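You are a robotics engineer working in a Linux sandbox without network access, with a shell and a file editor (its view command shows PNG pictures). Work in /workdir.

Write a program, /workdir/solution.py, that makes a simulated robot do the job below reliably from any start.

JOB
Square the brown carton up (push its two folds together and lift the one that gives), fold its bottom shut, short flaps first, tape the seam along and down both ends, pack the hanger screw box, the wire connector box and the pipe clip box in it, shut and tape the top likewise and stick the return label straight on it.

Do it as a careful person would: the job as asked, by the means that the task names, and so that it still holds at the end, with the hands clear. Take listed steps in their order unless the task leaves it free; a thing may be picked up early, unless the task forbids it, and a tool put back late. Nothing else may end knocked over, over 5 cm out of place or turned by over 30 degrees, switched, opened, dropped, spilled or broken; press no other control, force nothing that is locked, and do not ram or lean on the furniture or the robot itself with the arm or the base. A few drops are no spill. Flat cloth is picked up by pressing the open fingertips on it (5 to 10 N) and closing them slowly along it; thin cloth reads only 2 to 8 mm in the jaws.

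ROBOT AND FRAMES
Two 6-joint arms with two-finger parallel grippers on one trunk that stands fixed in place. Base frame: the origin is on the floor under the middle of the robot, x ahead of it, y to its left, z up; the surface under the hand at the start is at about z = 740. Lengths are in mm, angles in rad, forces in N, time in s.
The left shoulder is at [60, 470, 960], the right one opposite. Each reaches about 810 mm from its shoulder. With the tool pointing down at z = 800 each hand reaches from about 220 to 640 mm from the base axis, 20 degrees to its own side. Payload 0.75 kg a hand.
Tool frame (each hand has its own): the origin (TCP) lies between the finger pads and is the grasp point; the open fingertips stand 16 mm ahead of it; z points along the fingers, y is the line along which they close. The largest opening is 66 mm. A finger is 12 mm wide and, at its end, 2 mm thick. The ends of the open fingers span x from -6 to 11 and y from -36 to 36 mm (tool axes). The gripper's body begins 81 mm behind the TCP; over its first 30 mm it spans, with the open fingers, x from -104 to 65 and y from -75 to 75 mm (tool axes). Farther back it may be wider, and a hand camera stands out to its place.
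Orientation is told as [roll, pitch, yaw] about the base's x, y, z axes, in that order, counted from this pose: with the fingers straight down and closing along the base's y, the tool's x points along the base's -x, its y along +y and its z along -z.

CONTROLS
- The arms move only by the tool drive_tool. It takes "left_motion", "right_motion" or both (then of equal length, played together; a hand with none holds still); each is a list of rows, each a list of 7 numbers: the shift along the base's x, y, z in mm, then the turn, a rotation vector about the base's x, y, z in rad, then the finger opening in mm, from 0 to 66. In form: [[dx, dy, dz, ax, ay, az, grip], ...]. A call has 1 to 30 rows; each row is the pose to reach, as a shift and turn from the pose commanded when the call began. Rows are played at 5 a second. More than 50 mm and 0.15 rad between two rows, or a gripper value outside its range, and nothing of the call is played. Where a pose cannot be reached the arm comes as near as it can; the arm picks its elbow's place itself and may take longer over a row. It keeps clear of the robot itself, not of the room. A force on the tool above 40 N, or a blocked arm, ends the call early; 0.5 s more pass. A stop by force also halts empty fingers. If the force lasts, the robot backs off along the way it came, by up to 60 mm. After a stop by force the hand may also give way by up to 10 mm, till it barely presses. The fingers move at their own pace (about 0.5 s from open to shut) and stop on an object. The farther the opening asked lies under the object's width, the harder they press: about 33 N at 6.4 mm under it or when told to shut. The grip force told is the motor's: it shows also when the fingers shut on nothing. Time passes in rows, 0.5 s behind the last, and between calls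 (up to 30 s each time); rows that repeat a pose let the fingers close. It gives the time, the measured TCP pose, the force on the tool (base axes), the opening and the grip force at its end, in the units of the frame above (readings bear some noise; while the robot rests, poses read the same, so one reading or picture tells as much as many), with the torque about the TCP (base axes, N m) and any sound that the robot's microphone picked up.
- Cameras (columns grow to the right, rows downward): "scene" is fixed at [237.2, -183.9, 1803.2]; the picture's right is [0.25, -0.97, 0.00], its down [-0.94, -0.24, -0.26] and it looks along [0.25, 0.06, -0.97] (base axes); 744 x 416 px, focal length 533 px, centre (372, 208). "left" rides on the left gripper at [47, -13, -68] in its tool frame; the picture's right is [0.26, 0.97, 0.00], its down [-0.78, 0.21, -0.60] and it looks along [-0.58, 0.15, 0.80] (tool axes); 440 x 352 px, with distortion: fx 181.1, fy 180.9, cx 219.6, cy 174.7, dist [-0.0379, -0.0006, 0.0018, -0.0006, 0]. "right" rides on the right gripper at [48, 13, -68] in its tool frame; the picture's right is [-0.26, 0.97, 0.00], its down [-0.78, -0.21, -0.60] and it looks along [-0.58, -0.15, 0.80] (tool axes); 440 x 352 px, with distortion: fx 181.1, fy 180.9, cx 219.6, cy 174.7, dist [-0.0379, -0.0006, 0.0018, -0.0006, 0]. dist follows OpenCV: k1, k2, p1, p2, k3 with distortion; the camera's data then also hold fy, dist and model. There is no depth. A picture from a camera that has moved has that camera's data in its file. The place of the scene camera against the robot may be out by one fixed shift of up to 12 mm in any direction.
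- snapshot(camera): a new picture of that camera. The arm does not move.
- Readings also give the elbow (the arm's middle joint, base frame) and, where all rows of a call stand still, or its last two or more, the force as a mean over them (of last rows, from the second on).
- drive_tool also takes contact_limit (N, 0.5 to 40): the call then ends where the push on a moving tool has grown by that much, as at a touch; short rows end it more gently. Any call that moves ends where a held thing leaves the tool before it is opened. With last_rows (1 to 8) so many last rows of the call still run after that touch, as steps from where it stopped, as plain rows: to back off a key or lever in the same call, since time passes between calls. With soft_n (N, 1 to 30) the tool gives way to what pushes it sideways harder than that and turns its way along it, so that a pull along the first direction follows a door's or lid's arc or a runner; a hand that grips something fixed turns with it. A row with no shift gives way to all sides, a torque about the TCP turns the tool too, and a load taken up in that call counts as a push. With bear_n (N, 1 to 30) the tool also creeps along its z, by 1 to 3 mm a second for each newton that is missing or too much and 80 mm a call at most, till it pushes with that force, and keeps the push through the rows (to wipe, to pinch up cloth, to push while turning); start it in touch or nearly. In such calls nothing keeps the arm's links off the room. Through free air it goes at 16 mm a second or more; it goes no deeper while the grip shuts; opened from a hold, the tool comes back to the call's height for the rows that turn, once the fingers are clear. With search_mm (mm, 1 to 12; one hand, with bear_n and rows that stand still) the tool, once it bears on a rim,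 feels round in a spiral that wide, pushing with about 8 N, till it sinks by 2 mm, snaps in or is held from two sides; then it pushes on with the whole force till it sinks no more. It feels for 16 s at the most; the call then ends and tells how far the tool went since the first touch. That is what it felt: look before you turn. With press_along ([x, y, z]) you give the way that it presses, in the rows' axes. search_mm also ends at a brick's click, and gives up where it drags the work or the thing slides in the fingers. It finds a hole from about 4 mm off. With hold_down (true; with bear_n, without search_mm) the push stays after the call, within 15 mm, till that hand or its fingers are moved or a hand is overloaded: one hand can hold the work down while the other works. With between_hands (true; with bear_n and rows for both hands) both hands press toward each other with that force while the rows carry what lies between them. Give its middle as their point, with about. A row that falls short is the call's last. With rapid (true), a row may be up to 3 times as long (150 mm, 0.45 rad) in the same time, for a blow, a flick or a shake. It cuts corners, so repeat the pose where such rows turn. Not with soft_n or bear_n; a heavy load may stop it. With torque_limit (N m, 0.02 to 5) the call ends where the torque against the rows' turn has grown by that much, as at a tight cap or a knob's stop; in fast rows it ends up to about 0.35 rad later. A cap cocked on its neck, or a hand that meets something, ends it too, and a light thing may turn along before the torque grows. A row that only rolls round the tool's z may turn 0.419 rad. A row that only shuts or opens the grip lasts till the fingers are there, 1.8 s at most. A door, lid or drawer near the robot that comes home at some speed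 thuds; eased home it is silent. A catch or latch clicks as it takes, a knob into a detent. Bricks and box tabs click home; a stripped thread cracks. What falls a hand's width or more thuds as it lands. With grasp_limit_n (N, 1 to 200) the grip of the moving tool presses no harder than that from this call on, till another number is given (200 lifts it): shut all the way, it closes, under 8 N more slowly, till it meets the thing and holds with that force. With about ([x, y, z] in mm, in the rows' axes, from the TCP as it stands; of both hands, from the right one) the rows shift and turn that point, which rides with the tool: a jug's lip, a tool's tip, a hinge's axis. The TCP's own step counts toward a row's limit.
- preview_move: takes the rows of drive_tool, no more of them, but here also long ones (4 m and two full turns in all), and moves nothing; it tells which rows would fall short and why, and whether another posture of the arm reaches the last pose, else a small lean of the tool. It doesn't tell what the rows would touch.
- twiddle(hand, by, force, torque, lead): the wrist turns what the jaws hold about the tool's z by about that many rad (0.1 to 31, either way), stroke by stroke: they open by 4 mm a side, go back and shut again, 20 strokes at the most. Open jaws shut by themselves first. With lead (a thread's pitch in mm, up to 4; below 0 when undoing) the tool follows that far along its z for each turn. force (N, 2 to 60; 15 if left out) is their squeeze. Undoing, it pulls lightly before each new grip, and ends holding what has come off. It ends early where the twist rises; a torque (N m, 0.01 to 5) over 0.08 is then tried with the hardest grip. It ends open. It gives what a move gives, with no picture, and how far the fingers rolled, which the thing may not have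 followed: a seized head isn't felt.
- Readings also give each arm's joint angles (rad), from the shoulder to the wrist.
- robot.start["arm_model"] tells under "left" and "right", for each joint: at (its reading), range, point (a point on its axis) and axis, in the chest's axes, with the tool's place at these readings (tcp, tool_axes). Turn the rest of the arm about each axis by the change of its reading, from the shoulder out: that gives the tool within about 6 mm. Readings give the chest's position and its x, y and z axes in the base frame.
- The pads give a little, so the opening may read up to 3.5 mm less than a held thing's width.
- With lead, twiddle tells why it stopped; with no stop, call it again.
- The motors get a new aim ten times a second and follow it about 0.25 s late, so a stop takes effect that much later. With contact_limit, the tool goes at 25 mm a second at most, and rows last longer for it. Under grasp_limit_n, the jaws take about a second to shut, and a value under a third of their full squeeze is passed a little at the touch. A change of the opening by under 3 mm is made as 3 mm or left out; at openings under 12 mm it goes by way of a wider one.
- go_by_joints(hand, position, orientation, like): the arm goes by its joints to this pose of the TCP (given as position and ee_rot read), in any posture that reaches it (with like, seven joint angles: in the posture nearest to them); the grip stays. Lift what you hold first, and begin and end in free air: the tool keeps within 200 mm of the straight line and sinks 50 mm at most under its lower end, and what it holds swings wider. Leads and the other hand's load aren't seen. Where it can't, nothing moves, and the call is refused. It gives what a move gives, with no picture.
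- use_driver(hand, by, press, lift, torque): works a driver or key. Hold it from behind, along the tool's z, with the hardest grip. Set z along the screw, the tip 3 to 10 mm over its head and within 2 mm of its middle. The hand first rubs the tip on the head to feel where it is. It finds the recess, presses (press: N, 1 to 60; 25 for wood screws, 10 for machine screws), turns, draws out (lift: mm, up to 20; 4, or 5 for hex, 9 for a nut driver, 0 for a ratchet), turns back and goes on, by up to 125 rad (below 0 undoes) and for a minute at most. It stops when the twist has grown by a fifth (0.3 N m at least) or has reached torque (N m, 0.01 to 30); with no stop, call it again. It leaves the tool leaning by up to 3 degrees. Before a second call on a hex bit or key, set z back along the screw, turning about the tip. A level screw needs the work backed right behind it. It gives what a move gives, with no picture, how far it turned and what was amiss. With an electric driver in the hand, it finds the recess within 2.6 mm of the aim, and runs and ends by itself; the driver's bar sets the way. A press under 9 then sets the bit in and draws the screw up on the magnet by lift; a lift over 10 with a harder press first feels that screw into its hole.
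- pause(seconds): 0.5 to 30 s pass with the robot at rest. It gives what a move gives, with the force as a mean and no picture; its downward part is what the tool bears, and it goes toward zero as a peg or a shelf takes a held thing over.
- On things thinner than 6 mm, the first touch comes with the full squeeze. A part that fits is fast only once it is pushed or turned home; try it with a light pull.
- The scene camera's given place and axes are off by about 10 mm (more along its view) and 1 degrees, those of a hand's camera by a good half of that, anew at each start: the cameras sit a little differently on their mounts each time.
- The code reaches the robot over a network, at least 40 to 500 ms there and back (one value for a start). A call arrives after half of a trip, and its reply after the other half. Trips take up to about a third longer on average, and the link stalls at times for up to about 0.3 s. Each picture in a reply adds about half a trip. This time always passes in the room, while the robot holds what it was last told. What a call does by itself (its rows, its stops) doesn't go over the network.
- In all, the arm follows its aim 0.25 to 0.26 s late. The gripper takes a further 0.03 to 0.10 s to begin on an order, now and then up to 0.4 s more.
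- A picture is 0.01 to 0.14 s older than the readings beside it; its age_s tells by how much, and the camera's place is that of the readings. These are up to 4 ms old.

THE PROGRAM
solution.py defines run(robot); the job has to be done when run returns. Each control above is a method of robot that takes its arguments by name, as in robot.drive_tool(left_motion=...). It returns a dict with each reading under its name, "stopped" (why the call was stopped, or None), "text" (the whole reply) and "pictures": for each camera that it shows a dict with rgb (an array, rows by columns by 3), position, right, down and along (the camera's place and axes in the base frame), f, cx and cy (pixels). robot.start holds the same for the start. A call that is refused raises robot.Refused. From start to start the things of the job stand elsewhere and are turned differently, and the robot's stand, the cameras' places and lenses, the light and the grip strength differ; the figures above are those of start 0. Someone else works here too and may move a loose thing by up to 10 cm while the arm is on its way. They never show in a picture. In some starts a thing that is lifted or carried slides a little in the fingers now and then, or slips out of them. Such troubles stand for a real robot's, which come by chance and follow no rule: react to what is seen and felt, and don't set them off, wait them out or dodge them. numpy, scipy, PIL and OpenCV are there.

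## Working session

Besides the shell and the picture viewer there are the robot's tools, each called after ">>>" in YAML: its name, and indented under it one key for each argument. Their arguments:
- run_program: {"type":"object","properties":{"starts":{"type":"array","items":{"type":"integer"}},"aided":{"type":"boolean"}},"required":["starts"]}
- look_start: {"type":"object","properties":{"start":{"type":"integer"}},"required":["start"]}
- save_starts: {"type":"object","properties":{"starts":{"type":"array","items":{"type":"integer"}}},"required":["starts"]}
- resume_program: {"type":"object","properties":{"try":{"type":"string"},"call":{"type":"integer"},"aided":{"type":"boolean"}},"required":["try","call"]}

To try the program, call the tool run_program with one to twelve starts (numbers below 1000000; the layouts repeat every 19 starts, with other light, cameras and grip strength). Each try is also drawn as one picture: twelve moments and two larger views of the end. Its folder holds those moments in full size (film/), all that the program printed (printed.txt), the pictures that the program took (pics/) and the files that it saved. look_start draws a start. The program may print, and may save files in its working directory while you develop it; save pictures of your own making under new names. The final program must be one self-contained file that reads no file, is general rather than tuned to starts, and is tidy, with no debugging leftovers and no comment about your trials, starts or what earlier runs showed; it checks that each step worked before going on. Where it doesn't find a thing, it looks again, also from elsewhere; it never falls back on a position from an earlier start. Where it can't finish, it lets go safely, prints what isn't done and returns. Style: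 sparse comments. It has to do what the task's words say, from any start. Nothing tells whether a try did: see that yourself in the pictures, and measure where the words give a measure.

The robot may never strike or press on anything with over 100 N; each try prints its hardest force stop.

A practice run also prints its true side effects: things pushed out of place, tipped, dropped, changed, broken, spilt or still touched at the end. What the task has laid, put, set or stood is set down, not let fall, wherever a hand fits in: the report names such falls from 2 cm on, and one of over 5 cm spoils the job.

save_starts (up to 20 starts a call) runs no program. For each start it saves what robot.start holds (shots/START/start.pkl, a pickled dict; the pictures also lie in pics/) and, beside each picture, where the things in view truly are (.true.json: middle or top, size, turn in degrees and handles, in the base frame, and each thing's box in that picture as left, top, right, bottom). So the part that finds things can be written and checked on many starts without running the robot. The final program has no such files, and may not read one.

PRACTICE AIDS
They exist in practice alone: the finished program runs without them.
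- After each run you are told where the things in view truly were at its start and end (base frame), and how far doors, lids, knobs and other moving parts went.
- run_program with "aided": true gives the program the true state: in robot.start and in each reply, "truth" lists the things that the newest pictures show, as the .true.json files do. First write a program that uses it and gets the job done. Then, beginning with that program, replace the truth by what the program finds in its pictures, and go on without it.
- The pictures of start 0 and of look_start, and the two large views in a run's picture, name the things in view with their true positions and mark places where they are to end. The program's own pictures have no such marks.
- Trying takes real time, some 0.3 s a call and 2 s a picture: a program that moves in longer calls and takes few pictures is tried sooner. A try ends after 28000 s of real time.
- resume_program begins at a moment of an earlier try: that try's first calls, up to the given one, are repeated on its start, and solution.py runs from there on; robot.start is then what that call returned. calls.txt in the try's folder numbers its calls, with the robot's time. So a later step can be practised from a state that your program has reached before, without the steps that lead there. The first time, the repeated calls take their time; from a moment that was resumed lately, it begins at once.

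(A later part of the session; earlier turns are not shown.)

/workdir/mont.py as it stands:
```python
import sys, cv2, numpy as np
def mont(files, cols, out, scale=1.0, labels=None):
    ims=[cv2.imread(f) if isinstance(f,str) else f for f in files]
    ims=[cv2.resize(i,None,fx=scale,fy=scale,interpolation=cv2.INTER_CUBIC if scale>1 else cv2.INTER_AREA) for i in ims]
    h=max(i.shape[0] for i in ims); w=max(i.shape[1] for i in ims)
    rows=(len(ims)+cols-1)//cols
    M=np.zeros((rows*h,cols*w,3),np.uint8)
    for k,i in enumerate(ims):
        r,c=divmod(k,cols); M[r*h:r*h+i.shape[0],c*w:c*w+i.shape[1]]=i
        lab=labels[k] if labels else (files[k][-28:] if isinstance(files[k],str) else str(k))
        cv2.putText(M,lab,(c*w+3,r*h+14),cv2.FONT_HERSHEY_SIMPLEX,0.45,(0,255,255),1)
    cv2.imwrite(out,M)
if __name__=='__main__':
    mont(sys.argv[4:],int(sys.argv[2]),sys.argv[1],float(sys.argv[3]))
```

>>> run_program:
  starts: [1024,1025,1026,1027,1028,1029,1030,1031,1032,1033,1034,1035]

```text
start 1024: the program ran to its end; ended at 1481 s after 890 calls; force stops 0; side effects: none; picture: runs/154_start1024/film.png
truly, at the start (base frame, mm): brown carton middle [511.0, -266.0, 742.0], turned -81.0 degrees; hanger screw box middle [329.0, -19.0, 760.0], turned 95.0 degrees; brown carton inside top [466.0, -273.0, 828.0], turned -81.0 degrees; wire connector box middle [490.0, 113.0, 760.0], turned 65.0 degrees; pipe clip box middle [444.0, -80.0, 758.0], turned -81.0 degrees; return label middle [570.0, -20.0, 815.0], turned -90.0 degrees; brown carton back bottom flap middle [443.0, -448.0, 752.0], turned to 0.0 degrees (shut 90.0, open 0.0); brown carton front bottom flap middle [418.0, -280.0, 742.0], turned to 0.0 degrees (shut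 90.0, open 0.0); label feeder middle [596.0, -20.0, 777.0], turned -90.0 degrees; brown carton back wall middle [536.0, -434.0, 752.0], turned to 178.0 degrees (shut 90.0, open 0.0); brown carton left bottom flap middle [416.0, -245.0, 749.0], turned to 0.0 degrees (shut 90.0, open 0.0); brown carton left wall middle [505.0, -231.0, 749.0], turned to 2.0 degrees (shut 90.0, open 0.0); brown carton back top flap middle [629.0, -420.0, 752.0], turned to 0.0 degrees (shut 90.0, open 0.0); brown carton front top flap middle [603.0, -252.0, 742.0], turned to 0.0 degrees (shut 90.0, open 0.0); brown carton left top flap middle [594.0, -218.0, 749.0], turned to 0.0 degrees (shut 90.0, open 0.0); red tape gun middle [494.0, -696.0, 769.0], turned 10.0 degrees
truly, at the end (base frame, mm): brown carton middle [503.0, 221.0, 792.0], turned -83.0 degrees; brown carton inside top [417.0, 210.0, 748.0], turned -83.0 degrees; return label middle [372.0, 203.0, 845.0], turned 7.0 degrees; brown carton left top flap middle [407.0, 290.0, 835.0], turned to 96.0 degrees (shut 90.0, open 0.0); brown carton left wall middle [403.0, 333.0, 792.0], turned to 91.2 degrees (shut 90.0, open 0.0); brown carton back top flap middle [373.0, 209.0, 843.0], turned to 90.2 degrees (shut 90.0, open 0.0); brown carton front top flap middle [461.0, 215.0, 843.0], turned to 90.1 degrees (shut 90.0, open 0.0); brown carton back wall middle [331.0, 204.0, 792.0], turned to 88.7 degrees (shut 90.0, open 0.0); red tape gun middle [497.0, -695.0, 769.0], turned 10.0 degrees; brown carton right top flap middle [427.0, 134.0, 839.0], turned to 90.0 degrees (shut 90.0, open 0.0)
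truly, parts that move: brown carton back bottom flap turns from 90 (shut) to 0 (open) degrees: 0 at the start, 0 to 90.5 on the way, 90 at the end; brown carton front bottom flap turns from 90 (shut) to 0 (open) degrees: 0 at the start, -0.1 to 90.4 on the way, 90 at the end; brown carton back wall turns from 90 (shut) to 0 (open) degrees: 178 at the start, 45 to 178 on the way, 88.7 at the end; brown carton left bottom flap turns from 90 (shut) to 0 (open) degrees: 0 at the start, -0.1 to 162.6 on the way, 89.7 at the end; brown carton left wall turns from 90 (shut) to 0 (open) degrees: 2 at the start, 2 to 135 on the way, 91.2 at the end; brown carton back top flap turns from 90 (shut) to 0 (open) degrees: 0 at the start, -1.7 to 90.5 on the way, 90.2 at the end; brown carton front top flap turns from 90 (shut) to 0 (open) degrees: 0 at the start, -41 to 90.3 on the way, 90.1 at the end; brown carton left top flap turns from 90 (shut) to 0 (open) degrees: 0 at the start, -0.1 to 162.8 on the way, 96 at the end
Trouble: some of the seam is bare.
The carton is packed, taped and labelled.

start 1025: the program ran to its end; ended at 1501 s after 793 calls; force stops 0; side effects: none; picture: runs/154_start1025/film.png
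truly, at the start (base frame, mm): hanger screw box middle [390.0, 158.0, 760.0], turned 5.0 degrees; brown carton inside top [475.0, -165.0, 828.0], turned -90.0 degrees; wire connector box middle [500.0, 140.0, 760.0], turned -94.0 degrees; pipe clip box middle [460.0, 22.0, 758.0], turned -2.0 degrees; return label middle [620.0, 80.0, 815.0], turned -90.0 degrees; brown carton left bottom flap middle [430.0, -130.0, 749.0], turned to 0.0 degrees (shut 90.0, open 0.0); brown carton front bottom flap middle [426.0, -165.0, 742.0], turned to 0.0 degrees (shut 90.0, open 0.0); brown carton left wall middle [520.0, -130.0, 749.0], turned to 2.0 degrees (shut 90.0, open 0.0); brown carton back bottom flap middle [426.0, -335.0, 752.0], turned to 0.0 degrees (shut 90.0, open 0.0); brown carton back wall middle [520.0, -335.0, 752.0], turned to 178.0 degrees (shut 90.0, open 0.0); brown carton left top flap middle [610.0, -130.0, 749.0], turned to 0.0 degrees (shut 90.0, open 0.0); brown carton front top flap middle [614.0, -165.0, 742.0], turned to 0.0 degrees (shut 90.0, open 0.0); brown carton back top flap middle [614.0, -335.0, 752.0], turned to 0.0 degrees (shut 90.0, open 0.0); label feeder middle [646.0, 80.0, 777.0], turned -90.0 degrees
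truly, at the end (base frame, mm): brown carton middle [525.0, -152.0, 792.0], turned -96.0 degrees; return label middle [399.0, -140.0, 845.0], turned 175.0 degrees; red tape gun middle [545.0, -598.0, 769.0], turned 11.0 degrees
truly, parts that move: brown carton left bottom flap turns from 90 (shut) to 0 (open) degrees: 0 at the start, -0.1 to 162.7 on the way, 89.7 at the end; brown carton front bottom flap turns from 90 (shut) to 0 (open) degrees: 0 at the start, -0.2 to 90.4 on the way, 90 at the end; brown carton left wall turns from 90 (shut) to 0 (open) degrees: 2 at the start, 2 to 135 on the way, 88.3 at the end; brown carton back bottom flap turns from 90 (shut) to 0 (open) degrees: 0 at the start, 0 to 90.4 on the way, 90 at the end; brown carton back wall turns from 90 (shut) to 0 (open) degrees: 178 at the start, 45 to 178 on the way, 91.7 at the end; brown carton left top flap turns from 90 (shut) to 0 (open) degrees: 0 at the start, -0.1 to 162.8 on the way, 96.6 at the end; brown carton front top flap turns from 90 (shut) to 0 (open) degrees: 0 at the start, -37.9 to 90.3 on the way, 90.1 at the end; brown carton back top flap turns from 90 (shut) to 0 (open) degrees: 0 at the start, -1.3 to 90.5 on the way, 90.2 at the end
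The carton is packed, taped and labelled.

start 1026: the program ran to its end; ended at 1302 s after 752 calls; force stops 0; side effects: none; picture: runs/154_start1026/film.png
truly, at the start (base frame, mm): hanger screw box middle [381.0, 138.0, 760.0], turned -74.0 degrees; brown carton inside top [468.0, -283.0, 828.0], turned -90.0 degrees; wire connector box middle [427.0, -35.0, 760.0], turned -73.0 degrees; pipe clip box middle [330.0, -58.0, 758.0], turned -64.0 degrees; return label middle [630.0, -71.0, 815.0], turned -107.0 degrees; brown carton left bottom flap middle [423.0, -248.0, 749.0], turned to 0.0 degrees (shut 90.0, open 0.0); brown carton front bottom flap middle [419.0, -283.0, 742.0], turned to 0.0 degrees (shut 90.0, open 0.0); brown carton left wall middle [513.0, -248.0, 749.0], turned to 2.0 degrees (shut 90.0, open 0.0); brown carton back bottom flap middle [419.0, -453.0, 752.0], turned to 0.0 degrees (shut 90.0, open 0.0); brown carton back wall middle [513.0, -453.0, 752.0], turned to 178.0 degrees (shut 90.0, open 0.0); brown carton left top flap middle [603.0, -248.0, 749.0], turned to 0.0 degrees (shut 90.0, open 0.0); brown carton front top flap middle [607.0, -283.0, 742.0], turned to 0.0 degrees (shut 90.0, open 0.0); brown carton back top flap middle [606.0, -453.0, 752.0], turned to 0.0 degrees (shut 90.0, open 0.0); label feeder middle [655.0, -78.0, 777.0], turned -107.0 degrees
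truly, at the end (base frame, mm): brown carton middle [496.0, 190.0, 792.0], turned -86.0 degrees; brown carton inside top [409.0, 184.0, 748.0], turned -86.0 degrees; return label middle [381.0, 168.0, 845.0], turned 7.0 degrees; brown carton left top flap middle [405.0, 260.0, 835.0], turned to 96.1 degrees (shut 90.0, open 0.0); brown carton left wall middle [400.0, 303.0, 792.0], turned to 88.2 degrees (shut 90.0, open 0.0); brown carton back top flap middle [366.0, 176.0, 843.0], turned to 90.2 degrees (shut 90.0, open 0.0); brown carton front top flap middle [453.0, 187.0, 843.0], turned to 90.2 degrees (shut 90.0, open 0.0); brown carton back wall middle [323.0, 173.0, 792.0], turned to 91.8 degrees (shut 90.0, open 0.0)
truly, parts that move: brown carton left bottom flap turns from 90 (shut) to 0 (open) degrees: 0 at the start, -0.1 to 162.5 on the way, 89.7 at the end; brown carton front bottom flap turns from 90 (shut) to 0 (open) degrees: 0 at the start, -0.2 to 90.4 on the way, 90 at the end; brown carton left wall turns from 90 (shut) to 0 (open) degrees: 2 at the start, 2 to 135 on the way, 88.2 at the end; brown carton back bottom flap turns from 90 (shut) to 0 (open) degrees: 0 at the start, 0 to 90.4 on the way, 90 at the end; brown carton back wall turns from 90 (shut) to 0 (open) degrees: 178 at the start, 45 to 178 on the way, 91.8 at the end; brown carton left top flap turns from 90 (shut) to 0 (open) degrees: 0 at the start, -0.2 to 162.3 on the way, 96.1 at the end; brown carton front top flap turns from 90 (shut) to 0 (open) degrees: 0 at the start, -41.3 to 90.3 on the way, 90.2 at the end; brown carton back top flap turns from 90 (shut) to 0 (open) degrees: 0 at the start, -1 to 90.5 on the way, 90.2 at the end
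The carton is packed, taped and labelled.

start 1027: the program ran to its end; ended at 1367 s after 783 calls; force stops 0; side effects: none; picture: runs/154_start1027/film.png
truly, at the start (base frame, mm): hanger screw box middle [340.0, 88.0, 760.0], turned 122.0 degrees; brown carton inside top [413.0, -145.0, 828.0], turned -105.0 degrees; wire connector box middle [513.0, 234.0, 760.0], turned -6.0 degrees; pipe clip box middle [499.0, 110.0, 758.0], turned -128.0 degrees; return label middle [615.0, 89.0, 815.0], turned -76.0 degrees; brown carton front bottom flap middle [365.0, -132.0, 742.0], turned to 0.0 degrees (shut 90.0, open 0.0); brown carton left bottom flap middle [378.0, -99.0, 749.0], turned to 0.0 degrees (shut 90.0, open 0.0); brown carton left wall middle [465.0, -122.0, 749.0], turned to 2.0 degrees (shut 90.0, open 0.0); brown carton back bottom flap middle [322.0, -296.0, 752.0], turned to 0.0 degrees (shut 90.0, open 0.0); brown carton back wall middle [413.0, -320.0, 752.0], turned to 178.0 degrees (shut 90.0, open 0.0); brown carton front top flap middle [547.0, -180.0, 742.0], turned to 0.0 degrees (shut 90.0, open 0.0); brown carton left top flap middle [552.0, -145.0, 749.0], turned to 0.0 degrees (shut 90.0, open 0.0); brown carton back top flap middle [504.0, -344.0, 752.0], turned to 0.0 degrees (shut 90.0, open 0.0); label feeder middle [640.0, 95.0, 777.0], turned -76.0 degrees
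truly, at the end (base frame, mm): brown carton middle [500.0, -215.0, 792.0], turned -98.0 degrees; return label middle [374.0, -200.0, 845.0], turned 172.0 degrees; brown carton right top flap middle [402.0, -284.0, 839.0], turned to 90.0 degrees (shut 90.0, open 0.0); brown carton right wall middle [397.0, -327.0, 792.0], turned to 88.3 degrees (shut 90.0, open 0.0); red tape gun middle [551.0, -560.0, 769.0], turned 1.0 degrees
truly, parts that move: brown carton front bottom flap turns from 90 (shut) to 0 (open) degrees: 0 at the start, -0.3 to 90.4 on the way, 90 at the end; brown carton left bottom flap turns from 90 (shut) to 0 (open) degrees: 0 at the start, -0.1 to 162.8 on the way, 89.8 at the end; brown carton left wall turns from 90 (shut) to 0 (open) degrees: 2 at the start, 2 to 135 on the way, 88.3 at the end; brown carton back bottom flap turns from 90 (shut) to 0 (open) degrees: 0 at the start, 0 to 90.4 on the way, 90 at the end; brown carton back wall turns from 90 (shut) to 0 (open) degrees: 178 at the start, 45 to 178 on the way, 91.7 at the end; brown carton front top flap turns from 90 (shut) to 0 (open) degrees: 0 at the start, -47.3 to 90.3 on the way, 90.1 at the end; brown carton left top flap turns from 90 (shut) to 0 (open) degrees: 0 at the start, -0.1 to 162.5 on the way, 96.3 at the end; brown carton back top flap turns from 90 (shut) to 0 (open) degrees: 0 at the start, -1.6 to 90.5 on the way, 90.2 at the end
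The carton is packed, taped and labelled.

start 1028: the program ran to its end; ended at 1454 s after 869 calls; force stops 0; side effects: none; picture: runs/154_start1028/film.png
truly, at the start (base frame, mm): brown carton middle [447.0, -212.0, 742.0], turned -95.0 degrees; hanger screw box middle [294.0, -19.0, 760.0], turned 108.0 degrees; brown carton inside top [402.0, -208.0, 828.0], turned -95.0 degrees; wire connector box middle [452.0, 189.0, 760.0], turned 29.0 degrees; pipe clip box middle [400.0, 37.0, 758.0], turned -53.0 degrees; return label middle [582.0, 50.0, 815.0], turned -126.0 degrees; brown carton left bottom flap middle [360.0, -169.0, 749.0], turned to 0.0 degrees (shut 90.0, open 0.0); brown carton front bottom flap middle [353.0, -204.0, 742.0], turned to 0.0 degrees (shut 90.0, open 0.0); brown carton left wall middle [450.0, -177.0, 749.0], turned to 2.0 degrees (shut 90.0, open 0.0); brown carton back bottom flap middle [339.0, -373.0, 752.0], turned to 0.0 degrees (shut 90.0, open 0.0); brown carton back wall middle [432.0, -381.0, 752.0], turned to 178.0 degrees (shut 90.0, open 0.0); brown carton left top flap middle [539.0, -184.0, 749.0], turned to 0.0 degrees (shut 90.0, open 0.0); label feeder middle [603.0, 35.0, 777.0], turned -126.0 degrees; brown carton front top flap middle [540.0, -220.0, 742.0], turned to 0.0 degrees (shut 90.0, open 0.0); brown carton back top flap middle [526.0, -389.0, 752.0], turned to 0.0 degrees (shut 90.0, open 0.0)
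truly, at the end (base frame, mm): brown carton middle [483.0, -66.0, 792.0], turned -92.0 degrees; return label middle [355.0, -47.0, 845.0], turned 176.0 degrees; red tape gun middle [517.0, -620.0, 769.0], turned 19.0 degrees
truly, parts that move: brown carton left bottom flap turns from 90 (shut) to 0 (open) degrees: 0 at the start, -0.1 to 162.7 on the way, 89.7 at the end; brown carton front bottom flap turns from 90 (shut) to 0 (open) degrees: 0 at the start, -1.5 to 90.6 on the way, 90 at the end; brown carton left wall turns from 90 (shut) to 0 (open) degrees: 2 at the start, 2 to 135 on the way, 87.7 at the end; brown carton back bottom flap turns from 90 (shut) to 0 (open) degrees: 0 at the start, -1.9 to 90.7 on the way, 90 at the end; brown carton back wall turns from 90 (shut) to 0 (open) degrees: 178 at the start, 45 to 178 on the way, 92.3 at the end; brown carton left top flap turns from 90 (shut) to 0 (open) degrees: 0 at the start, -0.1 to 130.1 on the way, 90 at the end; brown carton front top flap turns from 90 (shut) to 0 (open) degrees: 0 at the start, -45.7 to 90.3 on the way, 90.2 at the end; brown carton back top flap turns from 90 (shut) to 0 (open) degrees: 0 at the start, -1.5 to 90.3 on the way, 90.3 at the end
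Trouble: some of the seam is bare.
The carton is packed, taped and labelled.

start 1029: the program ran to its end; ended at 1602 s after 808 calls; force stops 0; side effects: none; picture: runs/154_start1029/film.png
truly, at the start (base frame, mm): hanger screw box middle [370.0, 111.0, 760.0], turned -33.0 degrees; brown carton inside top [516.0, -328.0, 828.0], turned -84.0 degrees; wire connector box middle [438.0, -18.0, 760.0], turned 97.0 degrees; pipe clip box middle [411.0, -131.0, 758.0], turned -9.0 degrees; return label middle [615.0, -61.0, 815.0], turned -94.0 degrees; brown carton left bottom flap middle [467.0, -297.0, 749.0], turned to 0.0 degrees (shut 90.0, open 0.0); brown carton front bottom flap middle [467.0, -333.0, 742.0], turned to 0.0 degrees (shut 90.0, open 0.0); brown carton back bottom flap middle [484.0, -502.0, 752.0], turned to 0.0 degrees (shut 90.0, open 0.0); brown carton left wall middle [557.0, -288.0, 749.0], turned to 2.0 degrees (shut 90.0, open 0.0); brown carton back wall middle [577.0, -492.0, 752.0], turned to 178.0 degrees (shut 90.0, open 0.0); brown carton left top flap middle [646.0, -279.0, 749.0], turned to 0.0 degrees (shut 90.0, open 0.0); brown carton front top flap middle [654.0, -314.0, 742.0], turned to 0.0 degrees (shut 90.0, open 0.0); brown carton back top flap middle [671.0, -483.0, 752.0], turned to 0.0 degrees (shut 90.0, open 0.0); label feeder middle [641.0, -63.0, 777.0], turned -94.0 degrees
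truly, at the end (base frame, mm): brown carton middle [484.0, 153.0, 792.0], turned -89.0 degrees; brown carton inside top [397.0, 152.0, 748.0], turned -89.0 degrees; return label middle [356.0, 135.0, 845.0], turned 2.0 degrees; brown carton left top flap middle [397.0, 228.0, 834.0], turned to 97.0 degrees (shut 90.0, open 0.0); brown carton left wall middle [395.0, 271.0, 792.0], turned to 88.1 degrees (shut 90.0, open 0.0); brown carton back top flap middle [354.0, 145.0, 843.0], turned to 90.2 degrees (shut 90.0, open 0.0); brown carton front top flap middle [441.0, 152.0, 843.0], turned to 90.1 degrees (shut 90.0, open 0.0); brown carton back wall middle [311.0, 145.0, 792.0], turned to 91.9 degrees (shut 90.0, open 0.0)
truly, parts that move: brown carton left bottom flap turns from 90 (shut) to 0 (open) degrees: 0 at the start, -0.2 to 163.3 on the way, 89.7 at the end; brown carton front bottom flap turns from 90 (shut) to 0 (open) degrees: 0 at the start, 0 to 90.4 on the way, 90 at the end; brown carton back bottom flap turns from 90 (shut) to 0 (open) degrees: 0 at the start, 0 to 90.5 on the way, 90 at the end; brown carton left wall turns from 90 (shut) to 0 (open) degrees: 2 at the start, 2 to 135 on the way, 88.1 at the end; brown carton back wall turns from 90 (shut) to 0 (open) degrees: 178 at the start, 45 to 178 on the way, 91.9 at the end; brown carton left top flap turns from 90 (shut) to 0 (open) degrees: 0 at the start, -1.1 to 162.6 on the way, 97 at the end; brown carton front top flap turns from 90 (shut) to 0 (open) degrees: 0 at the start, -31.4 to 90.3 on the way, 90.1 at the end; brown carton back top flap turns from 90 (shut) to 0 (open) degrees: 0 at the start, -2.2 to 90.5 on the way, 90.2 at the end
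The carton is packed, taped and labelled.

start 1030: the program ran to its end; ended at 1508 s after 875 calls; force stops 0; side effects: none; picture: runs/154_start1030/film.png
truly, at the start (base frame, mm): hanger screw box middle [348.0, 64.0, 760.0], turned 90.0 degrees; brown carton inside top [408.0, -372.0, 828.0], turned -93.0 degrees; wire connector box middle [610.0, -177.0, 760.0], turned 15.0 degrees; pipe clip box middle [464.0, -52.0, 758.0], turned -113.0 degrees; return label middle [587.0, -34.0, 815.0], turned -81.0 degrees; brown carton left bottom flap middle [364.0, -335.0, 749.0], turned to 0.0 degrees (shut 90.0, open 0.0); brown carton front bottom flap middle [358.0, -369.0, 742.0], turned to 0.0 degrees (shut 90.0, open 0.0); brown carton left wall middle [454.0, -340.0, 749.0], turned to 2.0 degrees (shut 90.0, open 0.0); brown carton back bottom flap middle [348.0, -539.0, 752.0], turned to 0.0 degrees (shut 90.0, open 0.0); brown carton left top flap middle [544.0, -345.0, 749.0], turned to 0.0 degrees (shut 90.0, open 0.0); brown carton front top flap middle [546.0, -381.0, 742.0], turned to 0.0 degrees (shut 90.0, open 0.0); brown carton back wall middle [442.0, -545.0, 752.0], turned to 178.0 degrees (shut 90.0, open 0.0); brown carton back top flap middle [536.0, -550.0, 752.0], turned to 0.0 degrees (shut 90.0, open 0.0)
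truly, at the end (base frame, mm): brown carton middle [489.0, 177.0, 792.0], turned -85.0 degrees; brown carton inside top [403.0, 170.0, 748.0], turned -85.0 degrees; return label middle [364.0, 161.0, 845.0], turned 4.0 degrees; brown carton left top flap middle [395.0, 249.0, 836.0], turned to 94.1 degrees (shut 90.0, open 0.0); brown carton left wall middle [392.0, 292.0, 792.0], turned to 90.4 degrees (shut 90.0, open 0.0); brown carton back top flap middle [359.0, 167.0, 843.0], turned to 90.2 degrees (shut 90.0, open 0.0); brown carton front top flap middle [446.0, 173.0, 843.0], turned to 90.1 degrees (shut 90.0, open 0.0); brown carton back wall middle [316.0, 164.0, 792.0], turned to 89.6 degrees (shut 90.0, open 0.0)
truly, parts that move: brown carton left bottom flap turns from 90 (shut) to 0 (open) degrees: 0 at the start, -0.1 to 163.2 on the way, 89.7 at the end; brown carton front bottom flap turns from 90 (shut) to 0 (open) degrees: 0 at the start, -0.1 to 90.6 on the way, 90 at the end; brown carton left wall turns from 90 (shut) to 0 (open) degrees: 2 at the start, 2 to 135 on the way, 90.4 at the end; brown carton back bottom flap turns from 90 (shut) to 0 (open) degrees: 0 at the start, 0 to 90.7 on the way, 90 at the end; brown carton left top flap turns from 90 (shut) to 0 (open) degrees: 0 at the start, -0.1 to 160.1 on the way, 94.1 at the end; brown carton front top flap turns from 90 (shut) to 0 (open) degrees: 0 at the start, -41.5 to 90.3 on the way, 90.1 at the end; brown carton back wall turns from 90 (shut) to 0 (open) degrees: 178 at the start, 45 to 178 on the way, 89.6 at the end; brown carton back top flap turns from 90 (shut) to 0 (open) degrees: 0 at the start, -1.5 to 90.6 on the way, 90.2 at the end
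Trouble: the wire connector box could not be picked up.
The carton is packed, taped and labelled.

start 1031: the program ran to its end; ended at 1655 s after 893 calls; force stops 2, the hardest at 42 N; side effects: none; picture: runs/154_start1031/film.png
truly, at the start (base frame, mm): hanger screw box middle [398.0, 162.0, 760.0], turned 84.0 degrees; brown carton inside top [475.0, -165.0, 828.0], turned -90.0 degrees; wire connector box middle [503.0, 227.0, 760.0], turned -74.0 degrees; pipe clip box middle [512.0, 92.0, 758.0], turned 139.0 degrees; return label middle [620.0, 80.0, 815.0], turned -90.0 degrees; brown carton left bottom flap middle [430.0, -130.0, 749.0], turned to 0.0 degrees (shut 90.0, open 0.0); brown carton front bottom flap middle [426.0, -165.0, 742.0], turned to 0.0 degrees (shut 90.0, open 0.0); label feeder middle [646.0, 80.0, 777.0], turned -90.0 degrees; brown carton left wall middle [520.0, -130.0, 749.0], turned to 2.0 degrees (shut 90.0, open 0.0); brown carton back bottom flap middle [426.0, -335.0, 752.0], turned to 0.0 degrees (shut 90.0, open 0.0)
truly, at the end (base frame, mm): brown carton middle [511.0, -130.0, 792.0], turned -88.0 degrees; return label middle [379.0, -136.0, 845.0], turned -179.0 degrees; red tape gun middle [538.0, -598.0, 769.0], turned 11.0 degrees
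truly, parts that move: brown carton left bottom flap turns from 90 (shut) to 0 (open) degrees: 0 at the start, -0.2 to 163 on the way, 89.7 at the end; brown carton front bottom flap turns from 90 (shut) to 0 (open) degrees: 0 at the start, -7.3 to 90.6 on the way, 90 at the end; brown carton left wall turns from 90 (shut) to 0 (open) degrees: 2 at the start, 2 to 135 on the way, 89.5 at the end; brown carton back bottom flap turns from 90 (shut) to 0 (open) degrees: 0 at the start, -7.8 to 90.7 on the way, 90 at the end; brown carton left top flap turns from 90 (shut) to 0 (open) degrees: 0 at the start, -0.1 to 163 on the way, 98.3 at the end; brown carton right bottom flap turns from 90 (shut) to 0 (open) degrees: -0 at the start, -0 to 163.2 on the way, 89.7 at the end; brown carton back wall turns from 90 (shut) to 0 (open) degrees: 178 at the start, 45 to 178 on the way, 90.5 at the end; brown carton back top flap turns from 90 (shut) to 0 (open) degrees: 0 at the start, -2.1 to 90.7 on the way, 90.2 at the end
Trouble: the hanger screw box slipped from the fingers.
Trouble: a short flap stands up.
Trouble: the tape gun slipped from the fingers.
The carton is packed, taped and labelled.

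start 1032: the program ran to its end; ended at 1544 s after 858 calls; force stops 2, the hardest at 40 N; side effects: none; picture: runs/154_start1032/film.png
truly, at the start (base frame, mm): brown carton middle [380.0, -304.0, 742.0], turned -82.0 degrees; hanger screw box middle [245.0, -114.0, 760.0], turned 113.0 degrees; brown carton inside top [336.0, -309.0, 828.0], turned -82.0 degrees; wire connector box middle [346.0, -65.0, 760.0], turned -73.0 degrees; pipe clip box middle [414.0, 110.0, 758.0], turned -59.0 degrees; return label middle [526.0, -130.0, 815.0], turned -62.0 degrees; brown carton front bottom flap middle [287.0, -316.0, 742.0], turned to 0.0 degrees (shut 90.0, open 0.0); brown carton left bottom flap middle [287.0, -281.0, 749.0], turned to 0.0 degrees (shut 90.0, open 0.0); brown carton back bottom flap middle [310.0, -484.0, 752.0], turned to 0.0 degrees (shut 90.0, open 0.0); brown carton left wall middle [376.0, -269.0, 749.0], turned to 2.0 degrees (shut 90.0, open 0.0); brown carton back wall middle [403.0, -472.0, 752.0], turned to 178.0 degrees (shut 90.0, open 0.0); brown carton left top flap middle [465.0, -257.0, 749.0], turned to 0.0 degrees (shut 90.0, open 0.0); brown carton front top flap middle [473.0, -291.0, 742.0], turned to 0.0 degrees (shut 90.0, open 0.0); label feeder middle [548.0, -118.0, 777.0], turned -62.0 degrees; brown carton back top flap middle [496.0, -460.0, 752.0], turned to 0.0 degrees (shut 90.0, open 0.0); red tape gun middle [439.0, -675.0, 769.0], turned 13.0 degrees
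truly, at the end (base frame, mm): brown carton middle [455.0, 94.0, 792.0], turned -90.0 degrees; return label middle [329.0, 84.0, 845.0], turned 0.0 degrees; red tape gun middle [438.0, -676.0, 769.0], turned 16.0 degrees; brown carton left wall middle [368.0, 213.0, 792.0], turned to 88.1 degrees (shut 90.0, open 0.0); brown carton left top flap middle [369.0, 170.0, 834.0], turned to 96.3 degrees (shut 90.0, open 0.0)
truly, parts that move: brown carton front bottom flap turns from 90 (shut) to 0 (open) degrees: 0 at the start, -4.3 to 90.4 on the way, 90 at the end; brown carton left bottom flap turns from 90 (shut) to 0 (open) degrees: 0 at the start, -0.1 to 162.6 on the way, 89.7 at the end; brown carton back bottom flap turns from 90 (shut) to 0 (open) degrees: 0 at the start, -4.2 to 90.4 on the way, 90 at the end; brown carton left wall turns from 90 (shut) to 0 (open) degrees: 2 at the start, 2 to 135 on the way, 88.1 at the end; brown carton back wall turns from 90 (shut) to 0 (open) degrees: 178 at the start, 45 to 178 on the way, 91.9 at the end; brown carton left top flap turns from 90 (shut) to 0 (open) degrees: 0 at the start, -0.1 to 162.6 on the way, 96.3 at the end; brown carton front top flap turns from 90 (shut) to 0 (open) degrees: 0 at the start, -43 to 90.3 on the way, 90.1 at the end; brown carton back top flap turns from 90 (shut) to 0 (open) degrees: 0 at the start, -1.6 to 90.5 on the way, 90.3 at the end
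Trouble: an arm was stopped on its way.
Trouble: a short flap stands up.
The carton is packed, taped and labelled.

start 1033: the program ran to its end; ended at 1433 s after 825 calls; force stops 0; side effects: none; picture: runs/154_start1033/film.png
truly, at the start (base frame, mm): brown carton middle [490.0, -387.0, 742.0], turned -72.0 degrees; hanger screw box middle [321.0, -33.0, 760.0], turned 163.0 degrees; brown carton inside top [448.0, -401.0, 828.0], turned -72.0 degrees; wire connector box middle [477.0, 54.0, 760.0], turned 143.0 degrees; pipe clip box middle [315.0, -216.0, 758.0], turned 151.0 degrees; return label middle [558.0, -148.0, 815.0], turned -107.0 degrees; brown carton left bottom flap middle [394.0, -382.0, 749.0], turned to 0.0 degrees (shut 90.0, open 0.0); brown carton front bottom flap middle [401.0, -416.0, 742.0], turned to 0.0 degrees (shut 90.0, open 0.0); label feeder middle [583.0, -156.0, 777.0], turned -107.0 degrees; brown carton left wall middle [479.0, -353.0, 749.0], turned to 2.0 degrees (shut 90.0, open 0.0); brown carton back bottom flap middle [455.0, -578.0, 752.0], turned to 0.0 degrees (shut 90.0, open 0.0); brown carton left top flap middle [564.0, -325.0, 749.0], turned to 0.0 degrees (shut 90.0, open 0.0); brown carton back wall middle [544.0, -548.0, 752.0], turned to 178.0 degrees (shut 90.0, open 0.0); brown carton front top flap middle [579.0, -357.0, 742.0], turned to 0.0 degrees (shut 90.0, open 0.0)
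truly, at the end (base frame, mm): brown carton middle [524.0, 105.0, 792.0], turned -100.0 degrees; brown carton inside top [439.0, 121.0, 748.0], turned -100.0 degrees; return label middle [398.0, 127.0, 845.0], turned -10.0 degrees; brown carton left top flap middle [454.0, 196.0, 833.0], turned to 97.6 degrees (shut 90.0, open 0.0); brown carton left wall middle [460.0, 238.0, 792.0], turned to 88.2 degrees (shut 90.0, open 0.0); brown carton back top flap middle [395.0, 124.0, 843.0], turned to 90.3 degrees (shut 90.0, open 0.0)
truly, parts that move: brown carton left bottom flap turns from 90 (shut) to 0 (open) degrees: 0 at the start, -0.2 to 162.3 on the way, 89.7 at the end; brown carton front bottom flap turns from 90 (shut) to 0 (open) degrees: 0 at the start, -0.2 to 90.4 on the way, 90 at the end; brown carton left wall turns from 90 (shut) to 0 (open) degrees: 2 at the start, 2 to 135 on the way, 88.2 at the end; brown carton back bottom flap turns from 90 (shut) to 0 (open) degrees: 0 at the start, 0 to 90.4 on the way, 90 at the end; brown carton left top flap turns from 90 (shut) to 0 (open) degrees: 0 at the start, -0.2 to 162.2 on the way, 97.6 at the end; brown carton back wall turns from 90 (shut) to 0 (open) degrees: 178 at the start, 45 to 178 on the way, 91.8 at the end; brown carton front top flap turns from 90 (shut) to 0 (open) degrees: 0 at the start, -42.1 to 90.3 on the way, 90.1 at the end; brown carton back top flap turns from 90 (shut) to 0 (open) degrees: 0 at the start, -1.8 to 90.5 on the way, 90.3 at the end
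The carton is packed, taped and labelled.

start 1034: the program ran to its end; ended at 461 s after 259 calls; force stops 0; side effects: rt screws on the floor; rt clips on the floor; rt clips was dropped, not set down; picture: runs/154_start1034/film.png
truly, at the start (base frame, mm): brown carton middle [449.0, -309.0, 742.0], turned -79.0 degrees; hanger screw box middle [378.0, 168.0, 760.0], turned -101.0 degrees; brown carton inside top [405.0, -318.0, 828.0], turned -79.0 degrees; wire connector box middle [445.0, 16.0, 760.0], turned -90.0 degrees; pipe clip box middle [391.0, -130.0, 758.0], turned -4.0 degrees; return label middle [531.0, -9.0, 815.0], turned -96.0 degrees; brown carton left bottom flap middle [353.0, -292.0, 749.0], turned to 0.0 degrees (shut 90.0, open 0.0); brown carton front bottom flap middle [357.0, -327.0, 742.0], turned to 0.0 degrees (shut 90.0, open 0.0); brown carton left wall middle [442.0, -274.0, 749.0], turned to 2.0 degrees (shut 90.0, open 0.0); brown carton back bottom flap middle [390.0, -494.0, 752.0], turned to 0.0 degrees (shut 90.0, open 0.0); brown carton back wall middle [482.0, -475.0, 752.0], turned to 178.0 degrees (shut 90.0, open 0.0); brown carton right bottom flap middle [401.0, -527.0, 745.0], turned to -0.0 degrees (shut 90.0, open 0.0); brown carton left top flap middle [530.0, -256.0, 749.0], turned to 0.0 degrees (shut 90.0, open 0.0); brown carton front top flap middle [541.0, -290.0, 742.0], turned to 0.0 degrees (shut 90.0, open 0.0); brown carton back top flap middle [574.0, -457.0, 752.0], turned to 0.0 degrees (shut 90.0, open 0.0); label feeder middle [557.0, -11.0, 777.0], turned -96.0 degrees
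truly, at the end (base frame, mm): 
truly, parts that move: brown carton left bottom flap turns from 90 (shut) to 0 (open) degrees: 0 at the start, 0 to 0 on the way, 0 at the end; brown carton front bottom flap turns from 90 (shut) to 0 (open) degrees: 0 at the start, 0 to 0 on the way, 0 at the end; brown carton left wall turns from 90 (shut) to 0 (open) degrees: 2 at the start, 2 to 2 on the way, 2 at the end; brown carton back bottom flap turns from 90 (shut) to 0 (open) degrees: 0 at the start, 0 to 0 on the way, 0 at the end; brown carton back wall turns from 90 (shut) to 0 (open) degrees: 178 at the start, 178 to 178 on the way, 178 at the end; brown carton right bottom flap turns from 90 (shut) to 0 (open) degrees: -0 at the start, -0 to -0 on the way, -0 at the end; brown carton left top flap turns from 90 (shut) to 0 (open) degrees: 0 at the start, 0 to 0 on the way, 0 at the end; brown carton front top flap turns from 90 (shut) to 0 (open) degrees: 0 at the start, 0 to 0 on the way, 0 at the end
Trouble: the carton is not where it stood.
Trouble: the carton is not where it stood.
Trouble: the carton is not where it stood.
Trouble: the carton is not where it stood.
Trouble: the carton is not where it stood.
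Trouble: the carton is not where it stood.
Trouble: the carton is not where it stood.
Trouble: the carton is not where it stood.
Trouble: the carton is not where it stood.
Trouble: the carton is not where it stood.
Trouble: the carton is not where it stood.
Trouble: the carton is not where it stood.
Not done: square the carton up; shut and tape its bottom; turn it over; open its top; pack the wire connector box; pack the pipe clip box; pack the hanger screw box; shut and tape its top; stick the label on.

start 1035: the program ran to its end; ended at 1432 s after 742 calls; force stops 0; side effects: none; picture: runs/154_start1035/film.png
truly, at the start (base frame, mm): brown carton middle [460.0, -228.0, 742.0], turned -86.0 degrees; hanger screw box middle [366.0, 9.0, 760.0], turned 63.0 degrees; brown carton inside top [416.0, -232.0, 828.0], turned -86.0 degrees; wire connector box middle [389.0, 156.0, 760.0], turned 180.0 degrees; pipe clip box middle [484.0, -45.0, 758.0], turned -179.0 degrees; return label middle [559.0, 74.0, 815.0], turned -88.0 degrees; brown carton back wall middle [473.0, -398.0, 752.0], turned to 178.0 degrees (shut 90.0, open 0.0); brown carton back bottom flap middle [379.0, -405.0, 752.0], turned to 0.0 degrees (shut 90.0, open 0.0); brown carton front bottom flap middle [366.0, -235.0, 742.0], turned to 0.0 degrees (shut 90.0, open 0.0); brown carton back top flap middle [566.0, -391.0, 752.0], turned to 0.0 degrees (shut 90.0, open 0.0); brown carton left wall middle [457.0, -193.0, 749.0], turned to 2.0 degrees (shut 90.0, open 0.0); brown carton left bottom flap middle [368.0, -200.0, 749.0], turned to 0.0 degrees (shut 90.0, open 0.0); brown carton front top flap middle [554.0, -221.0, 742.0], turned to 0.0 degrees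 (shut 90.0, open 0.0); brown carton left top flap middle [547.0, -187.0, 749.0], turned to 0.0 degrees (shut 90.0, open 0.0); label feeder middle [585.0, 75.0, 777.0], turned -88.0 degrees; red tape gun middle [563.0, -632.0, 769.0], turned 13.0 degrees
truly, at the end (base frame, mm): brown carton middle [501.0, -170.0, 792.0], turned -97.0 degrees; return label middle [375.0, -155.0, 845.0], turned 172.0 degrees; brown carton right wall middle [399.0, -283.0, 792.0], turned to 88.0 degrees (shut 90.0, open 0.0); brown carton right top flap middle [403.0, -240.0, 839.0], turned to 90.0 degrees (shut 90.0, open 0.0)
truly, parts that move: brown carton back wall turns from 90 (shut) to 0 (open) degrees: 178 at the start, 45 to 178 on the way, 92 at the end; brown carton back bottom flap turns from 90 (shut) to 0 (open) degrees: 0 at the start, -0.2 to 90.4 on the way, 90 at the end; brown carton front bottom flap turns from 90 (shut) to 0 (open) degrees: 0 at the start, -0.3 to 90.4 on the way, 90 at the end; brown carton back top flap turns from 90 (shut) to 0 (open) degrees: 0 at the start, -1.1 to 90.5 on the way, 90.3 at the end; brown carton left wall turns from 90 (shut) to 0 (open) degrees: 2 at the start, 2 to 135 on the way, 88 at the end; brown carton left bottom flap turns from 90 (shut) to 0 (open) degrees: 0 at the start, -0.1 to 162.5 on the way, 89.7 at the end; brown carton front top flap turns from 90 (shut) to 0 (open) degrees: 0 at the start, -42 to 90.3 on the way, 90.1 at the end; brown carton left top flap turns from 90 (shut) to 0 (open) degrees: 0 at the start, -0.1 to 162 on the way, 96.5 at the end
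The carton is packed, taped and labelled.
```

```bash
cd /workdir; ls runs/154_start1034 runs/154_start1034/pics | head -150; cat runs/154_start1034/calls.txt | cut -c1-200 | head -80
```

```text
runs/154_start1034:
calls.txt
film
film.png
pics
printed.txt
solution.py

runs/154_start1034/pics:
000_left.json
000_left.png
000_right.json
000_right.png
000_scene.json
000_scene.png
002_scene.json
002_scene.png
003_left.json
003_left.png
004_right.json
004_right.png
006_left.json
006_left.png
007_right.json
007_right.png
010_left.json
010_left.png
011_right.json
011_right.png
013_left.json
013_left.png
014_right.json
014_right.png
017_left.json
017_left.png
018_right.json
018_right.png
021_left.json
021_left.png
022_right.json
022_right.png
025_scene.json
025_scene.png
027_left.json
027_left.png
030_scene.json
030_scene.png
031_scene.json
031_scene.png
034_left.json
034_left.png
038_right.json
038_right.png
042_left.json
042_left.png
046_right.json
046_right.png
050_left.json
050_left.png
081_scene.json
081_scene.png
083_right.json
083_right.png
087_left.json
087_left.png
108_right.json
108_right.png
127_left.json
127_left.png
144_scene.json
144_scene.png
146_scene.json
146_scene.png
150_scene.json
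150_scene.png
152_scene.json
152_scene.png
156_scene.json
156_scene.png
158_scene.json
158_scene.png
162_scene.json
162_scene.png
164_scene.json
164_scene.png
168_scene.json
168_scene.png
172_scene.json
172_scene.png
207_scene.json
207_scene.png
222_scene.json
222_scene.png
229_scene.json
229_scene.png
234_scene.json
234_scene.png
239_scene.json
239_scene.png
244_scene.json
244_scene.png
249_scene.json
249_scene.png
254_scene.json
254_scene.png
259_scene.json
259_scene.png
264_scene.json
264_scene.png
269_scene.json
269_scene.png
274_scene.json
274_scene.png
279_scene.json
279_scene.png
284_scene.json
284_scene.png
1 3.4 s drive_tool
2 3.6 s snapshot
3 4.0 s snapshot
4 4.3 s snapshot
5 7.7 s drive_tool
6 7.9 s snapshot
7 8.3 s snapshot
8 10.7 s drive_tool
9 10.9 s snapshot
10 11.2 s snapshot
11 14.1 s drive_tool
12 14.3 s snapshot
13 14.6 s snapshot
14 17.2 s drive_tool
15 17.4 s snapshot
16 17.8 s snapshot
17 23.4 s drive_tool
18 23.6 s snapshot
19 23.9 s snapshot
20 28.6 s drive_tool
21 35.3 s snapshot
22 37.7 s drive_tool
23 37.9 s snapshot
24 40.4 s drive_tool
25 42.5 s snapshot
26 43.5 s snapshot
27 53.6 s drive_tool
28 53.8 s snapshot
29 57.3 s drive_tool
30 67.8 s drive_tool
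31 68.0 s snapshot
32 71.8 s drive_tool
33 77.0 s drive_tool
34 77.2 s snapshot
35 80.5 s drive_tool
36 83.8 s drive_tool
37 84.0 s snapshot
38 86.1 s drive_tool
39 90.7 s drive_tool
40 90.9 s snapshot
41 93.0 s drive_tool
42 93.9 s drive_tool
43 94.8 s drive_tool
44 96.8 s drive_tool
45 97.7 s drive_tool
46 100.2 s drive_tool
47 101.7 s drive_tool
48 106.5 s drive_tool
49 108.4 s drive_tool
50 109.3 s drive_tool
51 110.5 s drive_tool
52 112.2 s drive_tool
53 113.3 s drive_tool
54 114.6 s drive_tool
55 117.5 s drive_tool
56 119.1 s drive_tool
57 120.6 s drive_tool
58 123.3 s drive_tool
59 126.0 s drive_tool
60 127.3 s drive_tool
61 128.5 s drive_tool
62 130.2 s drive_tool
63 133.9 s drive_tool
64 134.9 s go_by_joints
65 135.1 s snapshot
66 141.3 s drive_tool
67 141.5 s snapshot
68 145.6 s drive_tool
69 151.8 s drive_tool
70 152.0 s snapshot
71 154.1 s drive_tool
72 155.0 s drive_tool
73 155.9 s drive_tool
74 157.8 s drive_tool
75 158.7 s drive_tool
76 161.3 s drive_tool
77 162.8 s drive_tool
78 167.4 s drive_tool
79 169.3 s drive_tool
80 170.2 s drive_tool
```

View /workdir/runs/154_start1034/film.png

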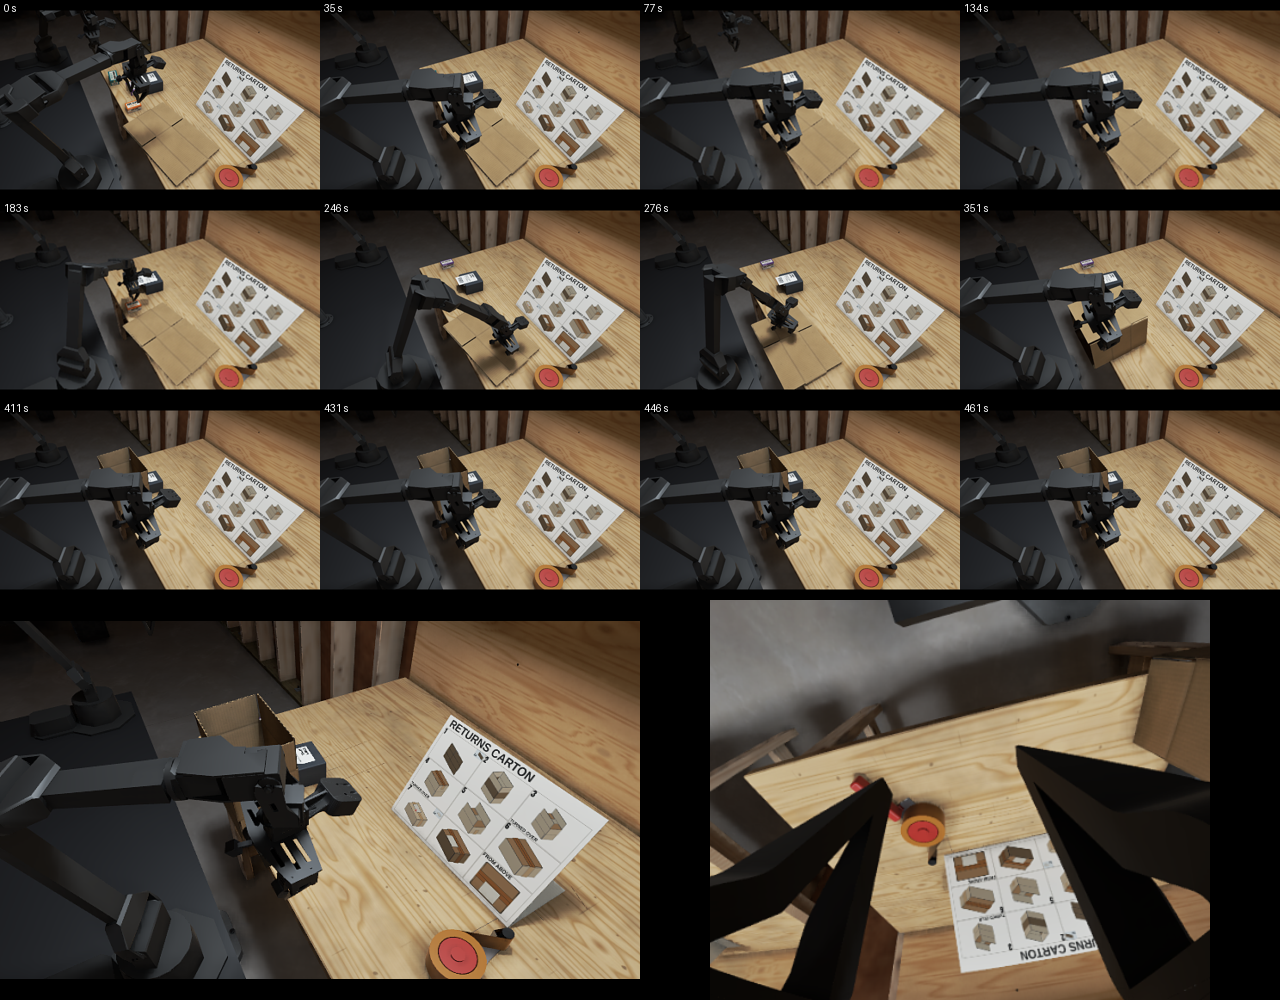

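```bash
cd /workdir; cat ends.py | head -40; python3 ends.py 154 2>&1 | tail -20
```

```text
"""end-wall pictures of the tape checks in plain runs: ends.py RUN [starts]"""
import sys,glob,os,re,json,cv2,numpy as np
from mont import mont
run=sys.argv[1]; ims=[];labs=[]; every='all' in sys.argv; want=[a for a in sys.argv[2:] if a!='all']
for d in sorted(glob.glob(f'/workdir/runs/{run}_start*'),key=lambda d:int(d.split('start')[-1])):
    s=d.split('start')[-1]
    if want and s not in want: continue
    fs=sorted(glob.glob(d+'/pics/*.json'),key=lambda f:int(os.path.basename(f).split('_')[0])); J=[json.load(open(f)) for f in fs]
    pairs=[(i,J[i]['position'][2]) for i in range(2,len(fs)-1) if fs[i].endswith('left.json') and fs[i+1].endswith('right.json') and 'scene' in fs[i-1] and 'scene' in fs[i-2]
           and J[i]['along'][1]<-.7 and J[i+1]['along'][1]>.7]
    bottom=[i for i,z in pairs if z>965]; top=[i for i,z in pairs if z<=965]
    for tag,i in ([('b',i) for i in bottom]+[('t',i) for i in top]) if every else [('b',(bottom or [None])[-1]),('t',(top or [None])[-1])]:
        for j in 0,1:
            if i is None: ims.append(np.zeros((170,240,3),np.uint8)); labs.append(s+' none'); continue
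            im=cv2.imread(fs[i+j][:-5]+'.png')[::-1,::-1]; ims.append(np.ascontiguousarray(im[165:335,100:340])); labs.append(f'{s} {tag} {os.path.basename(fs[i+j])[:-5]}')
mont(ims,8,'/workdir/v/a.png',1.0,labs)
```

```bash
cd /workdir; P=runs/154_start1034/pics; python3 mont.py v/b.png 3 0.8 $P/000_scene.png $P/025_scene.png $P/031_scene.png $P/081_scene.png $P/144_scene.png $P/146_scene.png $P/168_scene.png $P/172_scene.png $P/207_scene.png $P/222_scene.png $P/229_scene.png $P/234_scene.png
```

```text
(no output)
```

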